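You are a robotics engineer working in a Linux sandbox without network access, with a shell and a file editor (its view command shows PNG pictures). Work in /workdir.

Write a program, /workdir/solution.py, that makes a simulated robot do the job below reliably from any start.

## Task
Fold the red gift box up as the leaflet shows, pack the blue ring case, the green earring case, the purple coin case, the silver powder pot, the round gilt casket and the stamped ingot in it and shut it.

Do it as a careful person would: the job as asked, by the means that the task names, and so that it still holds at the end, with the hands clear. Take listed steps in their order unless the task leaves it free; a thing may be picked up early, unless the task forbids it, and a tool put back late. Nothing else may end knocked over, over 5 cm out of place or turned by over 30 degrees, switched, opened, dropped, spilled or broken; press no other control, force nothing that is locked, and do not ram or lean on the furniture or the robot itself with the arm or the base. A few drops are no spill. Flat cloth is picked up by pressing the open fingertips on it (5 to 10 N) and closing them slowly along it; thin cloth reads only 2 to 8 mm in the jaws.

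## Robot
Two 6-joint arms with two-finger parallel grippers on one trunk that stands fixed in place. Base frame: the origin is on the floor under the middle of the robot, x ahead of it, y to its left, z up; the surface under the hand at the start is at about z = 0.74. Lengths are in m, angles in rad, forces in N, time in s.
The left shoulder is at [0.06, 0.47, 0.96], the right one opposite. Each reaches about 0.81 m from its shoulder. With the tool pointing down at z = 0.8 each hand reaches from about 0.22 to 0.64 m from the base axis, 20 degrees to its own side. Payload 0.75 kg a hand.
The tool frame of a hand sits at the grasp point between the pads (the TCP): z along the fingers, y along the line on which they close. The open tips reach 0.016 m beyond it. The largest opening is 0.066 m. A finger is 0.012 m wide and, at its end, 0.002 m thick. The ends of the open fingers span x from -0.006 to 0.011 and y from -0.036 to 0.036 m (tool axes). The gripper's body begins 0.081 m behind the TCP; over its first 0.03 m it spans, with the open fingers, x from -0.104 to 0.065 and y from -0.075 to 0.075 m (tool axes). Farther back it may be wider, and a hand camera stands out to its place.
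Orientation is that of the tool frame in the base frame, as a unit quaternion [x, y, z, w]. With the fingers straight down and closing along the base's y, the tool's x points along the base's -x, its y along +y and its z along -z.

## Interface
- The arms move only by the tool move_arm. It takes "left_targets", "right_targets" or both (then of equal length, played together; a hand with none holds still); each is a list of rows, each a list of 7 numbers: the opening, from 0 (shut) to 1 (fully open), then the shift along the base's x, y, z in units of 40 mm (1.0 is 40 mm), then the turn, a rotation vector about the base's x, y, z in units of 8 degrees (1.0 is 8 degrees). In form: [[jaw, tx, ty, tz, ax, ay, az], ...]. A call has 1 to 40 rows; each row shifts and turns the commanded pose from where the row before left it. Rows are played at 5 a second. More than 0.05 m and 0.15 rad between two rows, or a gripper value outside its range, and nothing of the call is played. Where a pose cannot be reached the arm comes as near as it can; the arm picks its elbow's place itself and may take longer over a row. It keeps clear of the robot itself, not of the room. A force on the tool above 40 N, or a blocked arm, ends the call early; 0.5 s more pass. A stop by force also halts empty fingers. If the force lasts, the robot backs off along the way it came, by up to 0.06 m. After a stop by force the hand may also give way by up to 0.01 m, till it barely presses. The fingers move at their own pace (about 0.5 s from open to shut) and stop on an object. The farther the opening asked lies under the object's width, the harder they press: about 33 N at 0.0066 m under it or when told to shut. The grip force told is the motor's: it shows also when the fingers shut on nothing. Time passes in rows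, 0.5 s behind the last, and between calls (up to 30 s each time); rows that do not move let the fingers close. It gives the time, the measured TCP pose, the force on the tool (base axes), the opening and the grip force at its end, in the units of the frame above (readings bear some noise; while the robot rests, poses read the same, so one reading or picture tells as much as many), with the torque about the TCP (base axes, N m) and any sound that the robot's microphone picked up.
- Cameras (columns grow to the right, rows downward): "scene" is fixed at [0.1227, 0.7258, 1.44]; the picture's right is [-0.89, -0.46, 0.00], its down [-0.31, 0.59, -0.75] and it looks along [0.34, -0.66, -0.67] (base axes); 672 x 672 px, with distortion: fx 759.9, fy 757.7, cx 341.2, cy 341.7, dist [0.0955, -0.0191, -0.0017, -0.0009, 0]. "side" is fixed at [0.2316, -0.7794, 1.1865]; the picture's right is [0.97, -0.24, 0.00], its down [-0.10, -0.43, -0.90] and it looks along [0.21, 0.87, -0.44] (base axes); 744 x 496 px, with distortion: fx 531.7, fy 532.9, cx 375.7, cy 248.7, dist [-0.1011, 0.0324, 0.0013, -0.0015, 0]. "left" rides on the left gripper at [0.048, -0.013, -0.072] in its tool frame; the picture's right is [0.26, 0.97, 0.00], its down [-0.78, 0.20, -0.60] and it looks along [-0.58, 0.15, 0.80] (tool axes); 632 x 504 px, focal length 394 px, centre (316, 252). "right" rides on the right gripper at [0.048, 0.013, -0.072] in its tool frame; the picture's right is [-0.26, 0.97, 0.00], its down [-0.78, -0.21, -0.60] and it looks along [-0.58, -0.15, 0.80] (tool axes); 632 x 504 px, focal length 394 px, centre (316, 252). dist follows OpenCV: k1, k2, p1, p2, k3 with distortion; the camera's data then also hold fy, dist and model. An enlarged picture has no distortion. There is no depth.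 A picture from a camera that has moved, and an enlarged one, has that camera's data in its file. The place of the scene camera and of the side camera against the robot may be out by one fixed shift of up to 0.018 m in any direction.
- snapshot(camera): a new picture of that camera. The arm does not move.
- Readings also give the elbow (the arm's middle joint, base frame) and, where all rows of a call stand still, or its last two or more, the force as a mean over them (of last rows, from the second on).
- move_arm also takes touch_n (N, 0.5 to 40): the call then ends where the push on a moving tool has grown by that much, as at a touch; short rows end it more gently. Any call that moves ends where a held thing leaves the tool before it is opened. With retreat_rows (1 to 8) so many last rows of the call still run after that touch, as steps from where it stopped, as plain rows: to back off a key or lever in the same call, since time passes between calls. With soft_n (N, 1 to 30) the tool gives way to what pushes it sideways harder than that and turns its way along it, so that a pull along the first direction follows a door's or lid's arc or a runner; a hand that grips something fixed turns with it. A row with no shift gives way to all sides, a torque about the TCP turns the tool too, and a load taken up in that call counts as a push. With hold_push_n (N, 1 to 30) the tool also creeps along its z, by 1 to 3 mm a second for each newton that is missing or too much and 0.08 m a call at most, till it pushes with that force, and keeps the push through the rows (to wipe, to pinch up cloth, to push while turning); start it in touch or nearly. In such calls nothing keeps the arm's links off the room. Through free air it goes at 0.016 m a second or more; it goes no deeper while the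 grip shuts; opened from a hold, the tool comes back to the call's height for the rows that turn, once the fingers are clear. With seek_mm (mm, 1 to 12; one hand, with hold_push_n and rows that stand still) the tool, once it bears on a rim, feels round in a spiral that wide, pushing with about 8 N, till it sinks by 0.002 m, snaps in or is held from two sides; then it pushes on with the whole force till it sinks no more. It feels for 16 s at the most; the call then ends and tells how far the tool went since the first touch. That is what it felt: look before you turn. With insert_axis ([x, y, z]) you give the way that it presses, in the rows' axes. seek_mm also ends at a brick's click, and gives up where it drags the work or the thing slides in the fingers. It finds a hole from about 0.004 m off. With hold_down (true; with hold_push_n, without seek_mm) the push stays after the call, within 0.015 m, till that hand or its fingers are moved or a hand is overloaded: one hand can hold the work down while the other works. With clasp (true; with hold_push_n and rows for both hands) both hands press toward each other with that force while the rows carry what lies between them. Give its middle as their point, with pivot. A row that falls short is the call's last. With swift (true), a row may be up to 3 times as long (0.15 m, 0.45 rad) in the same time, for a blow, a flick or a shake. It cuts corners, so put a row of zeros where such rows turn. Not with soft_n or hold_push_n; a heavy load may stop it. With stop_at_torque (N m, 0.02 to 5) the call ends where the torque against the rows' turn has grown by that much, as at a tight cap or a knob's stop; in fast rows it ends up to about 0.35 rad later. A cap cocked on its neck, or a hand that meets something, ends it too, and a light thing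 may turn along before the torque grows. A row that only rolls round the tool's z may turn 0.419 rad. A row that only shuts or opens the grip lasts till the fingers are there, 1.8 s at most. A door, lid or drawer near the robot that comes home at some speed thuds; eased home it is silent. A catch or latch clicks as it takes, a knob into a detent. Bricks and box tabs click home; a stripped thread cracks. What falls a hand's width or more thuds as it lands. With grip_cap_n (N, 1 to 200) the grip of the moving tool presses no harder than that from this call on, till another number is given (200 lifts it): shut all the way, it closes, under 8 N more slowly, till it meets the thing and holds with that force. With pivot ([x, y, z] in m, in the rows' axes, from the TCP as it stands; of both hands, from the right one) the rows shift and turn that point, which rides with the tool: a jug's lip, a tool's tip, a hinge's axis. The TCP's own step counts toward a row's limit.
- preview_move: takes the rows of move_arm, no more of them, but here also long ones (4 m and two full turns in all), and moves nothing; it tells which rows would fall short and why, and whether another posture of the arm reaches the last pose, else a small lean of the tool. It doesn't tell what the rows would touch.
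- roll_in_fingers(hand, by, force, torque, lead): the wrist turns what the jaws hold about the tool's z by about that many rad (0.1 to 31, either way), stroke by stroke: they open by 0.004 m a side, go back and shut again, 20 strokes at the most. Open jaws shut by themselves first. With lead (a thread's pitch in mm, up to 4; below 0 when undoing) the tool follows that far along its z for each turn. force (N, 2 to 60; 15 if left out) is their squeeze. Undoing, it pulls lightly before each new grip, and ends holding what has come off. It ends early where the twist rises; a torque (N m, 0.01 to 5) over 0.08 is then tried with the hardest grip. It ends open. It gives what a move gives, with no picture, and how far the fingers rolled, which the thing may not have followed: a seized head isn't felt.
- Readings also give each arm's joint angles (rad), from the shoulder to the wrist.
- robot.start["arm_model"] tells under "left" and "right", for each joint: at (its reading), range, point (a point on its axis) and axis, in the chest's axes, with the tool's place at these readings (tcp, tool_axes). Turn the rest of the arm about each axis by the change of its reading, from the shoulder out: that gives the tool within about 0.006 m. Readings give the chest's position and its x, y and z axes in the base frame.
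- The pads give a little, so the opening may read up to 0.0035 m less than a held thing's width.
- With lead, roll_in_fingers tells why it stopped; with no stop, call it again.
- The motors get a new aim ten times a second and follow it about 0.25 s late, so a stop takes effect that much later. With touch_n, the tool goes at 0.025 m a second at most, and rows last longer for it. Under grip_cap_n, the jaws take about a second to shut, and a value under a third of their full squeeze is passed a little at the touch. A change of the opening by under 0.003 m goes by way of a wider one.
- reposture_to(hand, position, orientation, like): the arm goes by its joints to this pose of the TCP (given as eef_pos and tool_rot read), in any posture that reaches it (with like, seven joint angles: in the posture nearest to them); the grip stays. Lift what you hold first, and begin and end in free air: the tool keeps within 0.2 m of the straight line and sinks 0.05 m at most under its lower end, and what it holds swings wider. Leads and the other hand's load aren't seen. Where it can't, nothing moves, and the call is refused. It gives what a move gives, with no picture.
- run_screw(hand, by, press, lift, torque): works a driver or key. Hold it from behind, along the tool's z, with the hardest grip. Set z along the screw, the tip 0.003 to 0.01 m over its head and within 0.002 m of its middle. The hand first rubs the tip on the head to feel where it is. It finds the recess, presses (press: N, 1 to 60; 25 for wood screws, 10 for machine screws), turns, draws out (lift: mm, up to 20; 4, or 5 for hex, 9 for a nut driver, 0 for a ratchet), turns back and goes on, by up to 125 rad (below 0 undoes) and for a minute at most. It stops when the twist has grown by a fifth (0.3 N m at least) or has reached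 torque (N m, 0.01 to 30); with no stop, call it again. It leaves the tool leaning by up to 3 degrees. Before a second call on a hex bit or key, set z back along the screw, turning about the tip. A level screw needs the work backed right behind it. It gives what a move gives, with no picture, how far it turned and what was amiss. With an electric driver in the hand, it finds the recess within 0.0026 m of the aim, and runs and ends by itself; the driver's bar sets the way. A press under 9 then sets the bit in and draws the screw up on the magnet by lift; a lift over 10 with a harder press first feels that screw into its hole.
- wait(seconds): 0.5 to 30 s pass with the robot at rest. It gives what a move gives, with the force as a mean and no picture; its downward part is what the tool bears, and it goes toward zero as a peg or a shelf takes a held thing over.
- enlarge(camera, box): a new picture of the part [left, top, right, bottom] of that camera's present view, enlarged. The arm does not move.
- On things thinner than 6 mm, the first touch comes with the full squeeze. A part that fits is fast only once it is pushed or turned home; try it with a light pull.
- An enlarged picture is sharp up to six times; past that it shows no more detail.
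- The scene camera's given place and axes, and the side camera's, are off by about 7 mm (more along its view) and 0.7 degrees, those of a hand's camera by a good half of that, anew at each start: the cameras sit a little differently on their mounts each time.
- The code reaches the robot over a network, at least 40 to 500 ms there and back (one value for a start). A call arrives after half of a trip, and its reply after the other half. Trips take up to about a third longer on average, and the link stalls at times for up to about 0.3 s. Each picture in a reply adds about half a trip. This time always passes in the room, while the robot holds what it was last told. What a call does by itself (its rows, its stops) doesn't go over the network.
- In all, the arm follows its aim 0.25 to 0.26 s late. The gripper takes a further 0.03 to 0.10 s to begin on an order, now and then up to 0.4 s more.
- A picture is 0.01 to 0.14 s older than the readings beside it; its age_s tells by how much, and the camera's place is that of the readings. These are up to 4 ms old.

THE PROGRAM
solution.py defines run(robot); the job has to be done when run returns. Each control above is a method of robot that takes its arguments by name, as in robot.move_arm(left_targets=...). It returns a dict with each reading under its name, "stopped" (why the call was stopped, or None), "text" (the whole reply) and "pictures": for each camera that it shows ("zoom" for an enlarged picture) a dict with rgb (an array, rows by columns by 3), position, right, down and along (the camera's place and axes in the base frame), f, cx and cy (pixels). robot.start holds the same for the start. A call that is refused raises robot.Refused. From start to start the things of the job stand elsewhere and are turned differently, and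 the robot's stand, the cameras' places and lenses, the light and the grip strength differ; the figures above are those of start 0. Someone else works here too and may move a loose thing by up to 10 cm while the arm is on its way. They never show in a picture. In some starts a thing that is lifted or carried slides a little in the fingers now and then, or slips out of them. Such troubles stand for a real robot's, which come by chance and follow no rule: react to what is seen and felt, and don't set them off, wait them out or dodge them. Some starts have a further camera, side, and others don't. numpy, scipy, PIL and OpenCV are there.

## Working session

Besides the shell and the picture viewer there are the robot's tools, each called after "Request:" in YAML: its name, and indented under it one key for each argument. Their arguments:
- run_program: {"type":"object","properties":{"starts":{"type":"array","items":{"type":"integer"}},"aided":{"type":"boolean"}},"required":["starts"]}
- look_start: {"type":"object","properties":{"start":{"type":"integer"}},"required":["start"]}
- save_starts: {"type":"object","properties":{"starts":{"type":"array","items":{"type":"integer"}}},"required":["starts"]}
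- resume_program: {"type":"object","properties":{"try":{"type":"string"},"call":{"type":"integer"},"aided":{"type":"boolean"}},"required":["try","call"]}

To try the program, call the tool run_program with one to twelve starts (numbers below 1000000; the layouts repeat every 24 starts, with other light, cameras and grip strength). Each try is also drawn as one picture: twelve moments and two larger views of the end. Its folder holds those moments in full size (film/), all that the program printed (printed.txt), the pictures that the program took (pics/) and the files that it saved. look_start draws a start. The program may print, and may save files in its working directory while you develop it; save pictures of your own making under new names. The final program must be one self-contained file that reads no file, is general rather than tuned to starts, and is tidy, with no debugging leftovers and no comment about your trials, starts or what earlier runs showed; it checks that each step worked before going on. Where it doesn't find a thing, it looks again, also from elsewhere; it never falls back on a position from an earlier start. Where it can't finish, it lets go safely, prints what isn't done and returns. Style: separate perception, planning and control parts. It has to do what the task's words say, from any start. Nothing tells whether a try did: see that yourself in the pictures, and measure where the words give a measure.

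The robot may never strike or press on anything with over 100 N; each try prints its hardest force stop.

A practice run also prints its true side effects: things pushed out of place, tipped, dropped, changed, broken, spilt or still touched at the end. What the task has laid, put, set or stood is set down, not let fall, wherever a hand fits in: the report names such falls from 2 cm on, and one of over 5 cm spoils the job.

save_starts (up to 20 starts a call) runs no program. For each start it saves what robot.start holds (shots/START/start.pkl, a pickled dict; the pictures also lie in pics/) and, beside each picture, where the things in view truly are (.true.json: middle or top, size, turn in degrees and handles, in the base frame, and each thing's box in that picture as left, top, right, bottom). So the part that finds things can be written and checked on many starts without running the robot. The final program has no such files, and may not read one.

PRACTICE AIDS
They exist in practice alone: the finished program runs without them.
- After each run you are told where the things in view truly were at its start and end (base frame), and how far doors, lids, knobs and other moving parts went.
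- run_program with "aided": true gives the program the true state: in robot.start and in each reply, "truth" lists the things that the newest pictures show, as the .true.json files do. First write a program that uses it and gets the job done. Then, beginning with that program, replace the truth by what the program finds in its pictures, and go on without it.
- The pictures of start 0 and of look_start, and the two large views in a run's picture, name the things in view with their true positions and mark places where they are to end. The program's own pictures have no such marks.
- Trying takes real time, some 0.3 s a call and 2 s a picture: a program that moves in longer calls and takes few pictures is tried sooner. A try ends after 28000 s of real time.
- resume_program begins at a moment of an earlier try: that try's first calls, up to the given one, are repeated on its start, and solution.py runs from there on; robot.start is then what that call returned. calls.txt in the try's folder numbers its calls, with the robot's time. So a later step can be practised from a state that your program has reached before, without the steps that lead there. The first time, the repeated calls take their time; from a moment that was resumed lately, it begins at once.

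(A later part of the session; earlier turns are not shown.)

```bash
cd /workdir; cat src/kin.py src/geo.py src/card.py src/est.py
```

```text
import numpy as np
from scipy.spatial.transform import Rotation as Rot
UPPER,FORE,HAND,KINK=0.3059,0.3001,0.1999,0.1948
Q_LOW=np.array([-3.054,-1.815,0.035,-3.054,-1.832,-3.054]); Q_HIGH=np.array([3.054,1.221,3.106,3.054,2.199,3.054])
def rot_y(a): c,s=np.cos(a),np.sin(a); return np.array([[c,0,s],[0,1,0],[-s,0,c]])
def rot_z(a): c,s=np.cos(a),np.sin(a); return np.array([[c,-s,0],[s,c,0],[0,0,1]])
def chain(h,q):
    s=1 if h=='left' else -1
    sh=np.array([0.06,0.47*s,0.9598]); R1=rot_z(-s*q[0]); R2=R1@rot_y(q[1]+KINK); el=sh+R2[:,2]*UPPER
    R3=R1@rot_y(q[1]+q[2]); wr=el+R3[:,2]*FORE; R4=R3@rot_z(-s*q[3]); R5=R4@rot_y(q[4]); R=R5@rot_z(-s*q[5])
    return wr+R[:,2]*HAND,R,np.array([sh,sh,el,wr,wr,wr]),np.array([[0,0,-s],R1[:,1],R1[:,1],-s*R3[:,2],R4[:,1],-s*R[:,2]])
def fk(h,q): return chain(h,q)[:2]
def ik(h,p,R):
    s=1 if h=='left' else -1
    w=p-R[:,2]*HAND-[0.06,0.47*s,0.9598]; d=np.linalg.norm(w)
    if d>UPPER+FORE-0.0005: return None
    q0=-s*np.arctan2(w[1],w[0]); a=np.arctan2(np.hypot(w[0],w[1]),w[2])
    b=np.arccos((UPPER**2+d*d-FORE**2)/(2*UPPER*d)); c=np.arccos((FORE**2+d*d-UPPER**2)/(2*FORE*d))
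    q1=a-b-KINK; q2=a+c-q1
    M=(rot_z(-s*q0)@rot_y(q1+q2)).T@R
    return np.array([q0,q1,q2,-s*np.arctan2(M[1,2],M[0,2]),np.arccos(np.clip(M[2,2],-1,1)),-s*np.arctan2(M[2,1],-M[2,0])])
def jac(h,q):
    p,R,P,A=chain(h,q); return np.vstack([np.cross(A,p-P).T,A.T])
def shoulder(h): return np.array([0.06,0.47 if h=='left' else -0.47,0.9598])
DEAD=np.array([2.5,11.7,8,3.5,3.5,3.5])*1e-3
def sag(name,q):
    p,R,P,A=chain(name,q); pts=[(P[1]+P[2])/2,(P[2]+P[3])/2,P[3]+R[:,2]*0.09]; G=np.zeros(6)
    for pt,last,m in zip(pts,(1,2,5),(0.8,0.75,0.75)): G[:last+1]-=np.cross(A,pt-P)[:last+1,2]*9.81*m
    return G*[0,0.0027,0.0026,0.02,0.012,0]
STIFF=np.array([80,265,290,66,150,14.])
def unit(v): v=np.asarray(v,float); return v/np.linalg.norm(v)
def frame(z,y):
    z=unit(z); y=np.asarray(y,float); y=unit(y-z*(y@z)); return np.stack([np.cross(y,z),y,z],1)
def aim(az,pitch,roll=0):
    az,pitch,roll=np.radians([az,pitch,roll])
    z=np.array([np.cos(az)*np.cos(pitch),np.sin(az)*np.cos(pitch),-np.sin(pitch)])
    return frame(z,[-np.sin(az),np.cos(az),0])@rot_z(roll)
def rotvec(R): return Rot.from_matrix(R).as_rotvec()
def turn(v): return Rot.from_rotvec(v).as_matrix()
import cv2
TABLE=0.74
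THICK=3.0
def _rect(x0,x1,y0,y1): return [(x0,y0),(x1,y0),(x1,y1),(x0,y1)]
def _mirror(poly,s): return [(s*x,y) for x,y in poly][::s]
def _panels():
    P={'base':(None,(0,0),(1,0),[_rect(-96.6,96.6,-61,69),_rect(-96.6,96.6,-69,-65),_rect(-96.6,-71.5,-65,-61),_rect(-35,35,-65,-61),_rect(71.5,96.6,-65,-61)]),
       'front':('base',(0,-69),(-1,0),[_rect(-98.1,98.1,-117.5,-69)]),
       'top':('front',(0,-116),(-1,0),[_rect(-93,93,-123,-116)]),
       'inner':('top',(0,-123),(-1,0),[[(-91,-169),(91,-169),(93,-123),(-93,-123)],_rect(37,70,-172,-169),_rect(-70,-37,-172,-169)]),
       'back':('base',(0,69),(1,0),[_rect(-96.5,96.5,69,117.1)]),
       'lid':('back',(0,116),(1,0),[_rect(-92.8,92.8,116,245)]),
       'flap':('lid',(0,244),(1,0),[[(-87,244),(87,244),(75,282.5),(-75,282.5)]])}
    for s,n in((1,'+'),(-1,'-')):
        P['side'+n]=('base',(s*96.6,0),(0,-s),[_mirror(_rect(96.6,143,-67.2,67.2),s)])
        P['fear'+n]=('side'+n,(0,-66),(-1,0),[_mirror([(99.6,-126),(131,-126),(141,-106),(141,-66),(99.6,-66)],s)])
        P['bear'+n]=('side'+n,(0,66),(1,0),[_mirror([(99.6,66),(141,66),(141,101),(131,120),(99.6,120)],s)])
        P['wing'+n]=('lid',(s*92,0),(0,-s),[_mirror([(92,122.6),(100,124),(110,131.3),(119.6,144.3),(130.5,165.3),(130.5,222.3),(92,237.6)],s)])
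    return P
PANELS=_panels()
def panel_poses(angles):
    """Rotation and shift (m) of every panel in the box frame, for hinge angles in degrees."""
    out={}
    for name,(parent,at,axis,_) in PANELS.items():
        if parent is None: out[name]=(np.eye(3),np.zeros(3)); continue
        R=turn(np.radians(angles.get(name,0.0))*np.array([*axis,0.0])); c=np.array([*at,THICK/2])/1000
        Rp,tp=out[parent]; out[name]=(Rp@R,tp+Rp@(c-R@c))
    return out
def _slabs():
    slabs=[]; marks=[]
    for k,(name,(_,_,_,polys)) in enumerate(PANELS.items()):
        for poly in polys:
            a=np.array(poly,float)/1000; b=np.roll(a,-1,0); t=(b-a)/np.linalg.norm(b-a,axis=1)[:,None]
            n=np.c_[t[:,1],-t[:,0],np.zeros(len(a))]
            slabs.append((k,np.vstack([[0,0,1],[0,0,-1],n]),np.r_[THICK/1000,0,np.sum(n[:,:2]*a,1)]))
            for p,q,tt,nn in zip(a,b,t,n):
                m=max(1,int(np.linalg.norm(q-p)/0.004))
                for u in(np.arange(m)+0.5)/m:
                    for z in(0,THICK/1000): marks.append([k,*(p+(q-p)*u),z,*tt,0,*nn])
    return slabs,np.array(marks)
SLABS,MARKS=_slabs()
NAMES=list(PANELS)
def cast(poses,eye,rays):
    """For rays in the box frame: range, panel index (-1 for none) and whether a printed face is hit."""
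    best=np.full(len(rays),np.inf); who=np.full(len(rays),-1); face=np.zeros(len(rays),bool)
    for k,n,d in SLABS:
        R,t=poses[NAMES[k]]; N=n@R.T; gap=d+N@t-N@eye; den=rays@N.T
        den[np.abs(den)<1e-12]=1e-12
        hit=gap/den; ins=np.where(den<0,hit,-np.inf); enter=ins.max(1); leave=np.where(den>0,hit,np.inf).min(1)
        ok=(enter<leave)&(enter>0)&(enter<best)
        best[ok]=enter[ok]; who[ok]=k; face[ok]=ins[ok].argmax(1)<2
    return best,who,face
class View:
    """One picture with its lens and its camera's pose (columns of R: right, down, along)."""
    def __init__(s,pic):
        s.rgb=np.asarray(pic['rgb']); s.f=np.array([pic['f'],pic.get('fy') or pic['f']],float); s.c=np.array([pic['cx'],pic['cy']])-0.5
        s.p=np.array(pic['position'],float); s.R=Rot.from_matrix(np.stack([pic['right'],pic['down'],pic['along']],1)).as_matrix()
        if pic.get('dist') is not None:
            K=np.array([[s.f[0],0,s.c[0]],[0,s.f[1],s.c[1]],[0,0,1]]); s.rgb=cv2.undistort(s.rgb,K,np.asarray(pic['dist'],float))
        im=cv2.GaussianBlur(s.rgb.astype(np.float32),(0,0),0.6); r,g,b=im[...,0],im[...,1],im[...,2]
        s.redness=r-1.25*np.maximum(g,b); s.red=(s.redness>0.14*r)&(r>35)&(g<1.45*b+12)
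        s.dark=(im.max(2)<105)&(r<1.35*g+4)
        s.blind=cv2.dilate(cv2.morphologyEx(s.dark.astype(np.uint8),cv2.MORPH_OPEN,np.ones((9,9),np.uint8)),np.ones((9,9),np.uint8))>0
    def pixels(s,P,pose=None):
        R,p=pose or(s.R,s.p); d=(np.asarray(P)-p)@R
        return d[...,:2]/np.maximum(d[...,2:],1e-3)*s.f+s.c
    def rays(s,uv,pose=None):
        R,p=pose or(s.R,s.p); d=np.concatenate([(uv-s.c)/s.f,np.ones(uv.shape[:-1]+(1,))],-1)@R.T
        return d/np.linalg.norm(d,axis=-1,keepdims=True)
    def sample(s,im,uv):
        uv=uv.astype(np.float32); return cv2.remap(im.astype(np.float32),uv[...,0],uv[...,1],cv2.INTER_LINEAR,borderMode=cv2.BORDER_REPLICATE)
    def inside(s,uv,m=3):
        h,w=s.red.shape; return(uv[...,0]>m)&(uv[...,1]>m)&(uv[...,0]<w-1-m)&(uv[...,1]<h-1-m)
def place_marks(poses,idx,what=slice(1,4)):
    R=np.array([poses[n][0] for n in NAMES]); t=np.array([poses[n][1] for n in NAMES]); k=MARKS[idx,0].astype(int)
    P=np.einsum('nij,nj->ni',R[k],MARKS[idx,what])
    return P+t[k] if what.start==1 else P
def outline(view,pose,poses,panels=None):
    """The marks that show as a border of red in this view, with their pixels and outward normals."""
    idx=np.flatnonzero(np.isin(MARKS[:,0],range(len(NAMES)) if panels is None else panels)); P=place_marks(poses,idx); uv=view.pixels(P,pose)
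    keep=view.inside(uv)&((P-pose[1])@pose[0][:,2]>0.02); idx,P,uv=idx[keep],P[keep],uv[keep]
    t=view.pixels(P+1e-4*place_marks(poses,idx,slice(4,7)),pose)-uv; n=np.c_[t[:,1],-t[:,0]]/(np.linalg.norm(t,axis=1)[:,None]+1e-12)
    o=view.pixels(P+1e-4*place_marks(poses,idx,slice(7,10)),pose)-uv; n*=np.sign(np.sum(o*n,1))[:,None]
    r_in,who,face_in=cast(poses,pose[1],view.rays(uv-0.4*n,pose)); _,_,face_out=cast(poses,pose[1],view.rays(uv+0.4*n,pose)); _,_,face_far=cast(poses,pose[1],view.rays(uv+1.5*n,pose))
    _,_,face_deep=cast(poses,pose[1],view.rays(uv-2*n,pose))
    keep=face_in&face_deep&~face_out&~face_far&(who==MARKS[idx,0])&(np.abs(r_in-np.linalg.norm(P-pose[1],axis=1))<0.003)
    return idx[keep],uv[keep],n[keep]
def find_edges(view,uv,n,reach,blind=True):
    """Offset along n to the nearest strong fall of redness, and whether one was found."""
    steps=np.arange(-reach-2,reach+2.01,0.5); line=uv[:,None]+steps[None,:,None]*n[:,None]
    red=view.sample(view.redness,line); fall=red[:,:-4]-red[:,4:]; at=steps[2:-2]
    mask=view.sample(view.red,line); ok=(mask[:,:-4]>0.5)&~(blind&(view.sample(view.blind,line)[:,2:-2]>0))&view.inside(line[:,2:-2])
    fall=np.where(ok,fall/np.maximum(red[:,:-4],25),0)
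    raw=red[:,:-4]-red[:,4:]; peak=ok&(raw>=np.roll(raw,1,1))&(raw>np.roll(raw,-1,1))&(fall>0.4)&(raw>10); peak[:,[0,-1]]=False
    j=np.where(peak,np.abs(at),1e3).argmin(1).clip(1,len(at)-2); i=np.arange(len(uv)); a,b,c=raw[i,j-1],raw[i,j],raw[i,j+1]
    return at[j]+0.25*np.clip((a-c)/np.minimum(a-2*b+c,-1e-6),-1,1),peak.any(1)
def robust_fit(match,mean,root,u=None,reaches=(14,9,6,4,3,2)):
    """Fits z = mean + root @ u (u standard normal) to picture edges. match(z, reach) gives the misfit function and the count sought."""
    u=np.zeros(len(mean)) if u is None else u; one=np.eye(len(mean))
    for reach in reaches:
        z=mean+root@u; misfit,sought=match(z,reach); r=misfit(z)
        J=np.stack([(misfit(z+root[:,i]*1e-3)-r)*1e3 for i in range(len(z))],1); du=np.zeros(len(z))
        for _ in range(6):
            e=r+J@du; w=1/(1+(e/(0.3*reach))**2)**2/4
            H=J.T@(J*w[:,None])+one; du=du-np.linalg.solve(H,J.T@(w*e)+du+u)
        u=u+du
    return mean+root@u,root@np.linalg.inv(H)@root.T,int(np.sum(np.abs(r+J@du)<1.2)),int(sought)
def match_card(view,cam,angles,reach):
    idx,uv,n=outline(view,cam,panel_poses(angles))
    if len(idx)==0: return(lambda cam,angles:np.zeros(0)),0
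    off,ok=find_edges(view,uv,n,reach); sought=np.sum(view.sample(view.blind,uv[None])==0)
    idx,uv,n=idx[ok],(uv+off[:,None]*n)[ok],n[ok]
    return(lambda cam,angles:np.sum((view.pixels(place_marks(panel_poses(angles),idx),cam)-uv)*n,1)),sought
FINGER=np.array([[8.07,1.78,16],[8.07,0,16],[-1.79,0,16],[13.32,13.15,-10],[-10.98,2.46,-10]])/1000
def finger_marks(opening):
    u=np.linspace(0.12,0.88,10)[:,None]; P=[]; T=[]; inner=[]
    for s in(-1,1):
        V=FINGER*[1,s,1]+[0,s*opening/2,0]
        for i,j in((0,3),(1,2),(2,4)):
            P.append(V[i]+(V[j]-V[i])*u); T.append(unit(V[j]-V[i])+0*u); inner.append(np.array([0.003,s*(opening/2+0.002),0.004])+0*u)
    return np.vstack(P),np.vstack(T),np.vstack(inner)
def match_fingers(view,cam,opening,reach):
    P,T,inner=finger_marks(opening); uv=view.pixels(P,cam); t=view.pixels(P+1e-4*T,cam)-uv
    n=np.c_[t[:,1],-t[:,0]]/np.linalg.norm(t,axis=1)[:,None]; n*=np.sign(np.sum((view.pixels(inner,cam)-uv)*n,1))[:,None]
    off,ok=find_edges(view,uv,n,reach,blind=False); uv=uv+off[:,None]*n; ok&=view.sample(view.blind,(uv+7*n)[None])[0]>0
    return(lambda cam:np.sum((view.pixels(P[ok],cam)-uv[ok])*n[ok],1)),len(P)
def finger_shift(view,cam,opening):
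    """The shift of the camera across its view that best puts the fingers on the dark parts of the picture."""
    P,T,inner=finger_marks(opening); uv=view.pixels(P,cam); t=view.pixels(P+1e-4*T,cam)-uv
    n=np.c_[t[:,1],-t[:,0]]/np.linalg.norm(t,axis=1)[:,None]; n*=np.sign(np.sum((view.pixels(inner,cam)-uv)*n,1))[:,None]
    dark=cv2.GaussianBlur(view.dark.astype(np.float32),(0,0),3); steps=np.arange(-0.012,0.0121,0.0015)
    shifts=np.stack(np.meshgrid(steps,steps,steps[::2]),-1).reshape(-1,3)@cam[0].T; uv=view.pixels(P[None]-shifts[:,None],cam)
    return shifts[np.argmax((view.sample(dark,uv+4*n)-view.sample(dark,uv-4*n)).sum(1))]
def coarse_turn(view,pose,poses,span=7.0):
    """The small turn of the camera (own axes) that lays the model's red best over the picture's."""
    step=4; seen=np.where(view.blind,0,np.where(view.red,1.0,-1.0))[::step,::step].astype(np.float32)
    h,w=seen.shape; m=24; K=np.array([[view.f[0]/step,0,view.c[0]/step],[0,view.f[1]/step,view.c[1]/step],[0,0,1]])
    uv=np.stack(np.meshgrid(np.arange(-m,w+m),np.arange(-m,h+m)),-1)*float(step)
    model=cv2.GaussianBlur(cast(poses,pose[1],view.rays(uv.reshape(-1,2),pose))[2].reshape(uv.shape[:2]).astype(np.float32),(0,0),1.0)
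    Km=K+[[0,0,m],[0,0,m],[0,0,0]]; Ki=np.linalg.inv(K)
    def score(v): return float(np.sum(seen*cv2.warpPerspective(model,Km@turn(np.radians(v))@Ki,(w,h),flags=cv2.INTER_LINEAR|cv2.WARP_INVERSE_MAP)))-0.3*float(v@v)
    best=np.zeros(3)
    for d in(span/2,span/4,span/8,span/16):
        for _ in range(2): best=max((best+d*(np.array(k)-1) for k in np.ndindex(3,3,3)),key=score)
    return np.radians(best)

def carried_by(hinge):
    """The panels that turn with this hinge."""
    names=[hinge]
    for name,(parent,*_) in PANELS.items():
        if parent in names: names.append(name)
    return names
def scan_hinge(view,cam,angles,hinge,middle,span):
    """The hinge's angle at which the outline of its panels lies best on the picture's edges."""
    own=[NAMES.index(n) for n in carried_by(hinge)]
    def score(angle):
        idx,uv,n=outline(view,cam,panel_poses({**angles,hinge:angle}),own)
        if len(idx)==0: return 0.0
        off,ok=find_edges(view,uv,n,6)
        return np.sum(ok*np.exp(-(off/4)**2))-0.3*np.sum(view.sample(view.blind,uv[None])==0)
    return max(np.arange(max(-2,middle-span),min(125,middle+span),2.5),key=score)
HINGES=NAMES[1:]
TIP=np.array([0.0031,0,0.016])
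def table_map(views,res=0.004,x=(0.1,0.8),y=(-0.5,0.55)):
    """Evidence of red on the table's plane: above 0 red, under 0 something else."""
    X,Y=np.meshgrid(np.arange(*x,res),np.arange(*y,res),indexing='ij'); P=np.stack([X,Y,np.full_like(X,TABLE+THICK/1000)],-1); total=np.zeros(X.shape,np.float32)
    for v in views:
        uv=v.pixels(P); total+=v.inside(uv)*v.sample(np.where(v.blind,0,np.where(v.red,1,-1)),uv)
    return np.clip(total,-1,1),np.array([x[0],y[0]])
def find_blank(views,res=0.004):
    """Place and turn of the flat blank, and the share of its area that was seen red."""
    seen,origin=table_map(views,res); m=80; seen=np.pad(seen,m); best=(-np.inf,)
    for yaw in np.radians(np.arange(-180,180,3)):
        mask=np.zeros((2*m+1,2*m+1),np.float32)
        for _,_,_,polys in PANELS.values():
            for poly in polys: cv2.fillConvexPoly(mask,np.round(((np.array(poly)/1000@rot_z(yaw)[:2,:2].T)/res+m)[:,::-1]*8).astype(np.int32),1.0,shift=3)
        score=cv2.matchTemplate(seen,mask,cv2.TM_CCORR); i=np.unravel_index(score.argmax(),score.shape)
        if score[i]>best[0]: best=(score[i],np.r_[origin+np.array(i)*res,yaw],score[i]/mask.sum())
    return best[1],best[2]
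class Estimate:
    """Kalman filter over both arms' calibration, the box's place and its hinge angles."""
    ARM={'left':slice(0,15),'right':slice(15,30)}; BOX=slice(30,33); FOLD=slice(33,None)
    def __init__(s):
        arm=[.015,.01,.01,.05,.03,.04]+[.008]*3+[.004]*3+[.004]*3
        s.x=np.zeros(33+len(HINGES)); s.P=np.diag(np.r_[arm,arm,.015,.015,.05,[0.05]*len(HINGES)]**2); s.last={}; s.fingers=set()
    def tool(s,h,q,x=None):
        c=(s.x if x is None else x)[s.ARM[h]]; p,R=fk(h,q+c[:6]); return p+c[12:],R
    def tips(s,h,q):
        p,R=s.tool(h,q); return p+R@TIP,R
    def joints(s,h,p,R):
        c=s.x[s.ARM[h]]; q=ik(h,p-R@TIP-c[12:],R); return None if q is None else q-c[:6]
    def mount(s,h,x=None):
        c=(s.x if x is None else x)[s.ARM[h]]; k=1 if h=='left' else -1
        R=Rot.from_matrix([[0.2562*k,-0.7758,-0.5766],[0.9666,0.2056*k,0.1527*k],[0,-0.5965,0.8026]]).as_matrix()
        return R@turn(c[6:9]),np.array([0.048,-0.013*k,-0.072])+c[9:12]
    def camera(s,h,q,x=None):
        p,R=s.tool(h,q,x); Rm,pm=s.mount(h,x); return R@Rm,p+R@pm
    def box(s,x=None):
        b=(s.x if x is None else x)[s.BOX]; return rot_z(b[2]),np.array([b[0],b[1],TABLE])
    def angles(s): return dict(zip(HINGES,s.x[s.FOLD]))
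    def _reset(s,i,value,sd):
        s.x[i]=value; s.P[i,:]=0; s.P[:,i]=0; s.P[i,i]=sd**2
    def expect(s,hinge,angle,sd): s._reset(33+HINGES.index(hinge),angle,sd)
    def disturb(s,shift,yaw,to=None):
        if to is not None: s.x[s.BOX]=to
        s.P[s.BOX,s.BOX]+=np.diag([shift,shift,np.radians(yaw)])**2
    def _slope(s,f,x):
        z=f(x); return z,np.stack([(f(x+d)-z)*1e6 for d in np.eye(len(x))*1e-6],1)
    def _absorb(s,f,noise,fit,least):
        z0,H=s._slope(f,s.x); S=H@s.P@H.T+np.diag(noise)**2; z,C,hits,sought=fit(z0,np.linalg.cholesky(S))
        far=float((z-z0)@np.linalg.solve(S,z-z0)); s.info=(hits,sought,round(far,1))
        if not least(hits,sought): return False
        gain=np.linalg.inv(C)-np.linalg.inv(S); pull=np.linalg.solve(C,z-z0); x=s.x
        for _ in range(3):
            zi,H=s._slope(f,x); S=H@s.P@H.T+np.diag(noise)**2; K=s.P@H.T@np.linalg.inv(S); C=np.linalg.inv(gain+np.linalg.inv(S)); zi=zi+H@(s.x-x)
            x=s.x+K@C@(pull-gain@(zi-z0))
        s.x=x; s.P=s.P-K@(S-C)@K.T; s.P=(s.P+s.P.T)/2
        return True
    def see_fingers(s,h,view,opening):
        R0,p0=s.mount(h); cam=lambda z:(R0@turn(z[:3]),z[3:])
        def f(x): R,p=s.mount(h,x); return np.r_[rotvec(R0.T@R),p]
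        def match(z,reach):
            misfit,sought=match_fingers(view,cam(z),opening,reach); return(lambda z:misfit(cam(z))),sought
        def fit(z0,root):
            if h in s.fingers: return robust_fit(match,z0,root,reaches=(6,3,2))
            return robust_fit(match,z0,root,np.linalg.solve(root,np.r_[0,0,0,finger_shift(view,(R0,p0),opening)]),(9,6,4,3,2))
        if s._absorb(f,[0.001]*3+[0.0002]*3,fit,lambda hits,sought:hits>=30): s.fingers.add(h)
    def see_box(s,h,q,view,watch=()):
        i=s.ARM[h].start+12; way=min(1.0,np.linalg.norm(q-s.last.get(h,q))); s.last[h]=q; s.P[i:i+3,i:i+3]+=np.eye(3)*way*0.0007**2
        def relative(x):
            R,p=s.camera(h,q,x); RB,pB=s.box(x); return RB.T@R,RB.T@(p-pB)
        R0,p0=relative(s.x); split=lambda z:((R0@turn(z[:3]),z[3:6]),dict(zip(HINGES,z[6:])))
        def f(x): R,p=relative(x); return np.r_[rotvec(R0.T@R),p,x[s.FOLD]]
        def match(z,reach):
            misfit,sought=match_card(view,*split(z),reach); return(lambda z:misfit(*split(z))),sought
        def fit(z0,root):
            S=root@root.T; wide=np.sqrt(np.trace(S[:3,:3]))+np.sqrt(np.trace(S[3:6,3:6]))/0.2
            tries=[robust_fit(match,z0,root)]
            if wide>0.04:
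                z=z0+np.r_[coarse_turn(view,(R0,p0),panel_poses(s.angles())),np.zeros(len(z0)-3)]
                tries.append(robust_fit(match,z0,root,np.linalg.solve(root,z-z0),(24,16,12,9,6,4,3,2)))
            best=max(tries,key=lambda t:t[2])
            for hinge in watch:
                i=6+HINGES.index(hinge); z=best[0].copy(); z[i]=scan_hinge(view,*split(z),hinge,z0[i],3*np.sqrt(S[i,i]))
                if abs(z[i]-best[0][i])>2: best=max(best,robust_fit(match,z0,root,np.linalg.solve(root,z-z0),(6,4,3,2)),key=lambda t:t[2]-0.4*t[3])
            s.shown=split(best[0]); return best
        return s._absorb(f,[0.003]*3+[0.0006]*3+[0.03]*len(HINGES),fit,lambda hits,sought:hits>=40 and hits>0.5*sought)
```

```bash
cd /workdir; cat src/ctl.py src/job.py src/fold.py
```

```text
WIDE=0.066
class Failed(Exception): pass
class Hand:
    """Turns wanted fingertip poses into rows, allowing for sag, joint friction and the push asked for."""
    def __init__(s,name,est):
        s.name=name; s.est=est; s.side=1 if name=='left' else -1; s.sense=np.zeros(6); s.bias=np.zeros(6); s.gap=WIDE; s.load=np.zeros(6)
    def read(s,r):
        s.raw=(np.array(r[s.name+'_eef_pos']),Rot.from_quat(r[s.name+'_tool_rot']).as_matrix())
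        q=ik(s.name,*s.raw); joints=np.delete(r[s.name+'_joint angles'],2); s.q=joints if q is None or np.abs(q-joints).max()>0.05 else q
        s.F=np.array(r[s.name+'_contact_force']); s.T=np.array(r[s.name+'_wrist_torque']); s.opening=r[s.name+'_opening']; s.grip=r[s.name+'_finger_force']
    def now(s): return s.est.tips(s.name,s.q)
    def aimed(s): return s.est.tips(s.name,s.goal)
    def solve(s,p,R):
        q=s.est.joints(s.name,np.asarray(p,float),R)
        return None if q is None or np.any(q<Q_LOW) or np.any(q>Q_HIGH) else q
    def need(s,p,R):
        q=s.solve(p,R)
        if q is None: raise Failed(f'the {s.name} hand cannot reach {np.round(p,3)}')
        return q
    def line(s,p=None,R=None,speed=0.1,n=None,**kw):
        p0,R0=s.aimed(); R=R0 if R is None else R; p=p0 if p is None else np.asarray(p); rv=rotvec(R@R0.T)
        n=n or max(1,int(np.ceil(max(np.linalg.norm(p-p0)/(0.2*speed),np.linalg.norm(rv)/min(0.12,speed*1.2)))))
        return s.path([(p0+(p-p0)*k/n,turn(rv*k/n)@R0) for k in range(1,n+1)],**kw)
    def path(s,poses,**kw): return s.play([s.need(p,R) for p,R in poses],**kw)
    def swing(s,p,R,**kw):
        q=s.need(p,R); n=1
        while True:
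            qs=[s.goal+(q-s.goal)*k/n for k in range(n+1)]; P=[fk(s.name,a) for a in qs]
            if all(np.linalg.norm(a[0]-b[0])<0.034 and np.linalg.norm(rotvec(a[1]@b[1].T))<0.115 for a,b in zip(P,P[1:])): return s.play(qs[1:],**kw)
            n+=1
    def play(s,qs,gap=None,push=None,at=None):
        """push: the force that the hand is to exert by the last row; at: where it acts."""
        gaps=np.broadcast_to(s.gap if gap is None else gap,len(qs)); s.gap=float(gaps[-1])
        w0=w1=s.load; rows=[]
        if push is not None:
            p,R=s.est.tips(s.name,qs[-1]); w1=np.r_[push,np.cross(p if at is None else at,push)]
            w=w0+(w1-w0)*(k+1)/len(qs); tcp=s.est.tool(s.name,q)[0]
            s.sense=np.clip(s.sense+(q-s.goal)/0.0005,-1,1); s.goal=q
            p,R=fk(s.name,q+DEAD*s.sense-sag(s.name,q)-s.bias+jac(s.name,q).T@np.r_[w[:3],w[3:]-np.cross(tcp,w[:3])]/STIFF)
            dp=p-s.cmd[0]; rv=rotvec(R@s.cmd[1].T); m=int(max(np.linalg.norm(dp)/0.049,np.linalg.norm(rv)/0.148))+1
            rows+=[[float(np.clip(gaps[k]/WIDE,0,1)),*(dp/m/0.04).tolist(),*(rv/m/np.radians(8)).tolist()]]*m; s.cmd=(p,R)
        s.load=w1
        return rows
    def stay(s,n=1,**kw): return s.play([s.goal]*n,**kw)
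class Arms:
    def __init__(s,robot,est):
        s.robot=robot; s.est=est; s.left=Hand('left',est); s.right=Hand('right',est); s.hands=(s.left,s.right); s.n=0; s.T={}; s.read(robot.start)
        for h in s.hands: h.goal=h.q; h.cmd=h.raw
    def read(s,r):
        s.r=r; s.note(r)
        for h in s.hands: h.read(r)
    def repose(s,h,p,R):
        q=h.need(p,R); q0=h.q; h.cmd=fk(h.name,q)
        s.read(s.robot.reposture_to(hand=h.name,position=h.cmd[0].tolist(),orientation=Rot.from_matrix(h.cmd[1]).as_quat().tolist(),like=np.insert(q,2,0).tolist())); s.n+=1
        h.goal=q; h.sense=np.sign(q-q0); h.load=np.zeros(6); s.report(h,'free')
    def move(s,rows,learn=False,tag='free',**kw):
        m=max(map(len,rows.values()))
        rows={h:r+[[r[-1][0],0,0,0,0,0,0]]*(m-len(r)) for h,r in rows.items()}
        for i in range(0,m,40):
            s.read(s.robot.move_arm(**{h.name+'_targets':r[i:i+40] for h,r in rows.items()},**kw)); s.n+=1
            if s.r['stopped']: break
        for h in rows:
            s.report(h,tag)
            if s.r['stopped']: h.cmd=h.raw; h.goal=h.q; h.load=np.zeros(6)
            elif learn: h.bias=h.bias+0.7*np.clip(h.q-h.goal,-0.03,0.03)
        return s.r
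    def snap(s,h):
        r=s.robot.snapshot(camera=h.name); s.n+=1; s.note(r); return View(r['pictures'][h.name])
    def look(s,h,view=None,watch=()):
        view=view or s.snap(h); s.est.see_fingers(h.name,view,h.opening); ok=s.est.see_box(h.name,h.q,view,watch); s.seen(h,view,ok); return ok
UP=np.array([0,0,1.0])
class Job:
    def __init__(s,robot):
        s.robot=robot; s.est=Estimate(); s.arms=Arms(robot,s.est); s.left,s.right=s.arms.hands
    def at(s,x,y,z):
        R,p=s.est.box(); return p+R@np.array([x,y,z])/1000
    def way(s,x,y,z=0): return s.est.box()[0]@np.array([x,y,z],float)
    def viewpoint(s,h,point,distance,R):
        Rm,pm=s.est.mount(h.name); return point-R@Rm[:,2]*distance-R@(pm-TIP),R
    def home(s,h): return np.array([0.33,0.36*h.side,0.95]),aim(-20*h.side,80)
    def survey(s):
        A,E=s.arms,s.est; pics=s.robot.start['pictures']
        E.x[E.BOX],share=find_blank([View(p) for p in pics.values()]); print('blank',E.x[E.BOX],share)
        for h in A.hands: A.repose(h,*s.home(h))
        for az,pitch,roll,far in((45,75,0,.27),(75,62,45,.24),(20,62,-60,.24),(45,88,60,.22)):
            rows={}
            for h in A.hands:
                k=-h.side; rows[h]=h.swing(*s.viewpoint(h,s.at(0,180 if k<0 else -70,0),far,aim(az*k,pitch,roll*k)))
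            A.move(rows,learn=True)
            for h in A.hands: A.look(h)
FLAPS={'side+':((96.6,0),(1,0),46.4,25),'side-':((-96.6,0),(-1,0),46.4,25),'wing+':((92,194),(1,0),38.5,8),'wing-':((-92,194),(-1,0),38.5,8),
       'flap':((0,244),(0,1),38.5,20),'inner':((0,-119.5),(0,-1),49.5,10),'front':((0,-69),(0,-1),47,0)}
def rest_after(angle): return 0.6*max(0.0,angle-13)
def fold_for(rest): return rest/0.6+13
def touch_gap(width,inset,angle,tilt):
    """The opening (mm) at which the outer finger touches a flap, the inner tip standing inset mm inside the crease."""
    a,t=np.radians([angle,tilt]); r=np.linspace(0,width,60)
    x=inset+r*np.cos(a)+1.5*np.sin(a); z=r*np.sin(a)-1.5-1.5*np.cos(a)-1.8*np.sin(t)
    across,up=x*np.cos(t)+z*np.sin(t),z*np.cos(t)-x*np.sin(t)
    return across[up>=min(0,up.max())].max()
def reaches(hand,poses,margin=0.015):
    return all(hand.solve(p+margin*unit((p-shoulder(hand.name))*[1,1,0]),R) is not None for p,R in poses)
class Grip:
    """Tool poses astride one crease: the inner fingertip stands on the card and is the pivot."""
    def __init__(s,job,hand,at,out,along,lean,width=0):
        s.job=job; s.hand=hand; s.at=at; s.way=out; s.along=along; s.lean=lean; s.width=width; s.place()
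    def place(s):
        s.out=s.job.way(*s.way); s.axis=np.cross(s.out,UP); c=s.job.at(*s.at,THICK)
        s.home=s.axis*np.sign(s.axis@(shoulder(s.hand.name)-c)); s.crease=c+s.home*s.along/1000
        lam=np.radians(s.lean); z=-UP*np.cos(lam)-s.home*np.sin(lam); x=s.home*np.cos(lam)-UP*np.sin(lam); s.R=np.stack([x,np.cross(z,x),z],1)
    def pivot(s,inset): return s.crease-s.out*inset/1000
    def pose(s,inset,gap,tilt,lift=0.0):
        T=turn(s.axis*np.radians(tilt))
        return s.pivot(inset)+(T@(s.out*gap/2-s.R[:,0]*5*np.sign(s.lean))+UP*(lift+1.8*max(0,np.sin(np.radians(tilt)))))/1000,T@s.R
    def settle(s,inset,gap,tilt):
        """Takes the place where the fingertips have come to stand as the pivot."""
        s.crease=s.crease+np.clip(s.hand.now()[0]-s.pose(inset,gap,tilt)[0],-0.004,0.004)
def choose_grip(job,name,keys,hands=None,least=4):
    at,out,width,along=FLAPS[name]
    for lean in range(least,40,2):
        for hand in hands or job.arms.hands:
            g=Grip(job,hand,at,out,along,lean,width)
            if reaches(hand,keys(g)): return g
    raise Failed(f'no hand reaches the {name}')
def crease_keys(g): return [g.pose(10,62,-4),g.pose(10,62,0,55),g.pose(14,38,50),g.pose(44,30,42),g.pose(44,66,0,55)]
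def land(J,g,inset,gap,tilt,force):
    A,h=J.arms,g.hand
    A.move({h:h.line(*g.pose(inset,gap,tilt,55),gap=gap/1000)+h.line(*g.pose(inset,gap,tilt,7),speed=0.1)},learn=True,grip_cap_n=30)
    A.move({h:h.line(*g.pose(inset,gap,tilt),n=2,push=-UP*10,at=g.pivot(inset-6))},tag='land')
    g.settle(inset,gap,tilt)
    return h.line(*g.pose(inset,gap,tilt),n=1,push=-UP*force,at=g.pivot(inset-6))
def leave(J,g,inset,gap,tilt):
    A,h=J.arms,g.hand; wide=min(66,gap+14)
    A.move({h:h.line(*g.pose(inset,gap,tilt,2),n=1,push=np.zeros(3))+h.line(*g.pose(inset,wide,tilt,5),n=2,gap=wide/1000)+h.line(*g.pose(inset,wide,0,55),speed=0.12)},tag='free')
def prise(J,g,rest):
    A,h=J.arms,g.hand; P=J.P
    edge=g.width*np.cos(np.radians(rest))+1.5*np.sin(np.radians(rest)); inset=min(P['a1'] if rest<8 else P['a2'],59-edge); gap=inset+edge+7
    tilt=-np.degrees(3/gap)-1.5 if rest<8 else -1.5
    rows=land(J,g,inset,gap,tilt,P['F'])
    if A.r['stopped']: leave(J,g,inset,gap,tilt); return rest
    A.move({h:rows+h.line(*g.pose(inset,inset+edge,tilt),n=3,gap=0)+h.stay(1)},grip_cap_n=P['N'],tag='shut')
    if A.r['stopped'] or h.opening*1000<edge-8: leave(J,g,inset,h.opening*1000,tilt); return rest
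    rise=np.degrees(np.arctan2(g.width*np.sin(np.radians(rest))-1.5,inset+edge))-tilt
    def held(t):
        inside=inset*np.interp(t,[15,45],[1,0.4]); psi=np.radians(rise+t); angle=psi+np.arcsin(inside/g.width*np.sin(psi))
        return np.degrees(angle),inside,(inside*np.cos(psi)+g.width*np.cos(angle-psi))*np.cos(np.radians(rise))-1
    tilts=np.linspace(tilt,P['tilt'],10)[1:]; poses=[g.pose(*held(t)[1:],t) for t in tilts]; angle,inset,gap=held(tilts[-1])
    A.move({h:h.path(poses[:3],push=-UP*P['F'],at=g.pivot(-14))+h.path(poses[3:])},tag=f'turn->{angle:.0f},{gap:.0f}')
    tilt=np.degrees(rotvec(h.now()[1]@g.R.T)@g.axis); gap=h.opening*1000; g.settle(inset,gap,tilt)
    leave(J,g,inset,gap,tilt)
    return rest_after(angle)
def wrap(J,g,rest,goal):
    A,h=J.arms,g.hand; P=J.P
    edge=g.width*np.cos(np.radians(rest))+1.5; inset=min(g.width+1,61-edge); gap=66
    top=min(goal,135 if inset<g.width-12 else 178)
    angles=np.linspace(rest,top,15)[1:]; tilts=np.interp(angles,[rest,min(rest+62,122),135,180],[0,42,42,P['end']])
    gaps=np.array([touch_gap(g.width,inset,a,t) for a,t in zip(angles,tilts)])
    rows=land(J,g,inset,gap,0,P['Fw'])
    if A.r['stopped']: leave(J,g,inset,gap,0); return rest
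    poses=[g.pose(inset,w,t) for w,t in zip(gaps,tilts)]; told=(gaps-np.linspace(1,2,len(gaps)))/1000
    rows+=h.line(*g.pose(inset,inset+edge,0),n=1,gap=(inset+edge)/1000)+h.path(poses[:9],gap=told[:9],push=-UP*P['Fw'],at=g.pivot(inset-10))
    A.move({h:rows+h.path(poses[9:],gap=told[9:],push=-UP*(P['Fw']+2),at=g.pivot(inset-gaps[-1]*0.7))},tag=f'wrap a{inset:.0f}->{top:.0f},{gaps[-1]:.0f}')
    if A.r['stopped']: leave(J,g,inset,h.opening*1000,20); return rest_after(top-20)
    A.move({h:h.path(poses[-2::-2],gap=gaps[-2::-2]/1000,push=-UP*6,at=g.pivot(inset))+h.line(*g.pose(inset,66,0,55),speed=0.12,gap=WIDE,push=np.zeros(3))})
    return rest_after(top)
def angle_of(J,name):
    a=J.est.angles(); return a[name]+(a['top'] if name=='inner' else 0)
def crease(J,name,target,goal):
    A,E=J.arms,J.est; g=choose_grip(J,name,crease_keys); h=g.hand; print('==',name,h.name,'lean',g.lean)
    A.move({h:h.swing(*g.pose(10,62,0,85),gap=WIDE)+h.line(*g.pose(10,62,0,55))},learn=True); A.look(h)
    for _ in range(6):
        rest=angle_of(J,name)
        if rest>=target: break
        g=choose_grip(J,name,crease_keys,[h],g.lean)
        guess=prise(J,g,rest) if rest<J.P['sw'] else wrap(J,g,rest,goal)
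        E.disturb(0.006,2)
        if name=='inner': E.expect('top',guess/2-3,3); E.expect(name,guess/2-3,8)
        else: E.expect(name,guess,12)
        A.look(h,watch=[name]); print('   guess',round(guess))
    A.move({h:h.line(h.aimed()[0]+UP*0.04)})
def park(J,*hands): J.arms.move({h:h.swing(*J.home(h)) for h in hands})
def choose_hold(J,h,at,least,keys=lambda g:[]):
    for tilt,lean in sorted(((t,l) for t in range(least,42,4) for l in range(0,30,4)),key=lambda c:np.hypot(*c)):
        g=Grip(J,h,at,(0,h.side),0,lean); g.tilt=-tilt
        if reaches(h,[g.pose(0,0,-tilt),g.pose(0,0,-tilt,75)]+keys(g)): return g
    raise Failed(f'the {h.name} hand cannot hold the card down')
def hold(J,grips,force):
    A=J.arms
    A.move({g.hand:g.hand.swing(*g.pose(0,0,g.tilt,75),gap=0.0)+g.hand.line(*g.pose(0,0,g.tilt,8)) for g in grips},learn=True,grip_cap_n=30)
    A.move({g.hand:g.hand.line(*g.pose(0,0,g.tilt),n=2,push=-UP*7) for g in grips},tag='land')
    for g in grips: g.settle(0,0,g.tilt)
    A.move({g.hand:g.hand.line(*g.pose(0,0,g.tilt),n=1,push=-UP*force) for g in grips},tag='hold')
def let_go(J,*hands):
    for h in hands: h.goal=h.q
    J.arms.move({h:h.line(h.aimed()[0]+UP*0.003,n=1,push=np.zeros(3))+h.line(h.aimed()[0]+UP*0.075) for h in hands})
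def drag(J,to):
    A,E=J.arms,J.est; b0=E.x[E.BOX].copy(); to=np.array(to); print('== drag',b0,to)
    def moved(p,u):
        b=b0+(to-b0)*u; return np.r_[b[:2],0]+rot_z(b[2]-b0[2])@(p-np.r_[b0[:2],0])
    def end(g): p,R=g.pose(0,0,g.tilt); return [(moved(p,1),R)]
    grips=[choose_hold(J,J.right,(0,-45),12,end),choose_hold(J,J.left,(0,190),12,end)]; F=J.P['Fd']
    hold(J,grips,F); starts=[g.hand.now()[0] for g in grips]
    n=int(max(np.linalg.norm(moved(p,1)-p) for p in starts)/0.008)+2; rows={}
    for g,p in zip(grips,starts):
        h=g.hand; R=h.aimed()[1]; way=moved(p,1)-p; pull=F*(J.P['mu']*way/max(np.linalg.norm(way),0.004)-UP)
        rows[h]=sum((h.path([(moved(p,k/n),R)],push=pull) for k in range(1,n+1)),[])
    A.move(rows,tag='drag')
    ends=[g.hand.now()[0] for g in grips]; a,b=starts[1]-starts[0],ends[1]-ends[0]; yaw=np.arctan2(b[1],b[0])-np.arctan2(a[1],a[0])
    centre=np.mean(ends,0)+rot_z(yaw)@(np.r_[b0[:2],0]-np.mean(starts,0))
    let_go(J,*A.hands); E.disturb(0.006,2,np.r_[centre[:2],b0[2]+yaw]); print('   felt',E.x[E.BOX])
    for h in A.hands: A.look(h)
FINGER_END=np.array([(x,y,z) for z,xs,ys in((0,(-5,5),(0,1.8)),(-19,(-11,9),(0,9))) for x in xs for y in ys])
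def ear_path(g,end,reach,side,top):
    """Poses and openings that sweep an ear round its hinge with the inner finger and pinch it against the side."""
    along=g.job.way(0,end); hinge=g.job.at(g.at[0],66*end,THICK/2); poses=[]; gaps=[]
    finger=(FINGER_END*[1,-np.sign(g.R[:,1]@g.out),1])@g.R.T
    for angle in np.r_[-12,np.linspace(0,top,14)]:
        a=np.radians(angle); lean=np.radians(np.interp(angle,[0,90],[side,90])); up=g.out*np.cos(lean)+UP*np.sin(lean); inward=UP*np.cos(lean)-g.out*np.sin(lean)
        span=along*np.cos(a)+inward*np.sin(a); face=along*np.sin(a)-inward*np.cos(a)
        tip=span*reach+up*27+face*(1.5-(finger@face).min())
        outer=np.interp(angle,[95,125],[46.4*np.cos(np.radians(min(side,90)))+5,1.5]); gap=max(0.0,outer-tip@g.out)
        poses.append((hinge+(tip+g.out*gap/2)/1000,g.R)); gaps.append(gap/1000)
    return poses,gaps
def fold_ear(J,h,name):
    A,E=J.arms,J.est; side='side'+name[-1]; end=1 if name[0]=='b' else -1
    path=lambda g:ear_path(g,end,36 if end<0 else 32,E.angles()[side],J.P['ear'])
    g=choose_grip(J,side,lambda g:path(g)[0],[h],8); poses,gaps=path(g); print('==',name,h.name,'lean',g.lean)
    above=lambda pose:(pose[0]-pose[1][:,2]*0.045,pose[1])
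    A.move({h:h.swing(above(poses[0])[0]+UP*0.02,g.R,gap=WIDE)+h.line(*above(poses[0]))},learn=True); A.look(h)
    g.place(); poses,gaps=path(g)
    A.move({h:h.line(*above(poses[0]),gap=gaps[0])+h.stay(1)+h.line(*poses[0])+h.path(poses[1:9],gap=gaps[1:9])},tag='ear90',grip_cap_n=15)
    A.move({h:h.path(poses[9:],gap=gaps[9:])},tag=f'pinch{gaps[-1]*1000:.0f}')
    if J.P.get('zoom'): A.zoom('side',poses[-1][0],0.08)
    A.move({h:h.path(poses[-2:8:-1],gap=gaps[-2:8:-1])+h.line(*above(poses[9]))})
    E.disturb(0.002,1); E.expect(name,rest_after(J.P['ear']),10); E.expect(side,E.angles()[side],4)
    A.move({h:h.line(h.aimed()[0]+UP*0.02+g.home*0.02,gap=WIDE)}); A.look(h,watch=[name])
ROLL=[(-180,30,0,-40),(-178,5,0,-40),(-158,6,0,-40),(-146,29,0,-42),(-124,56,0,-45),(-95,72,10,-48),(-66,72,26,-48),(-52,66,34,-48),(-38,53,36,-28),(-39,41,32,-18),(-46,26,24,-5),(-60.5,22,9,0)]
def roll_path(g,keys,step=8):
    poses=[]; gaps=[]
    for a,b in zip(keys,keys[1:]):
        a,b=np.array(a,float),np.array(b,float); n=int(max(np.hypot(*(b-a)[:2]),abs(b-a)[3]*1.3)/step)+1
        for k in range(1,n+1):
            y,z,gap,tilt=a+(b-a)*k/n; poses.append(g.pose(y+69,gap,tilt,z-3)); gaps.append(gap/1000)
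    return poses,gaps
def roll_front(J):
    A,E,h=J.arms,J.est,J.right
    g=choose_grip(J,'front',lambda g:roll_path(g,ROLL)[0],[h],0); print('== front lean',g.lean)
    first=g.pose(-180+69,0,-40,60)
    A.move({h:h.swing(*first,gap=WIDE)+h.stay(1)},learn=True); A.look(h); g.place()
    A.move({h:h.line(*g.pose(-180+69,0,-40,27),gap=0)},learn=True,grip_cap_n=25)
    for i,j in((0,2),(2,4),(4,6),(6,7),(7,8),(8,9),(9,10),(10,11)):
        poses,gaps=roll_path(g,ROLL[i:j+1]); A.move({h:h.path(poses,gap=gaps)},tag=f'roll{j}')
        if j in(4,7,9,11): A.zoom('side',J.at(0,-69,30),0.13)
```

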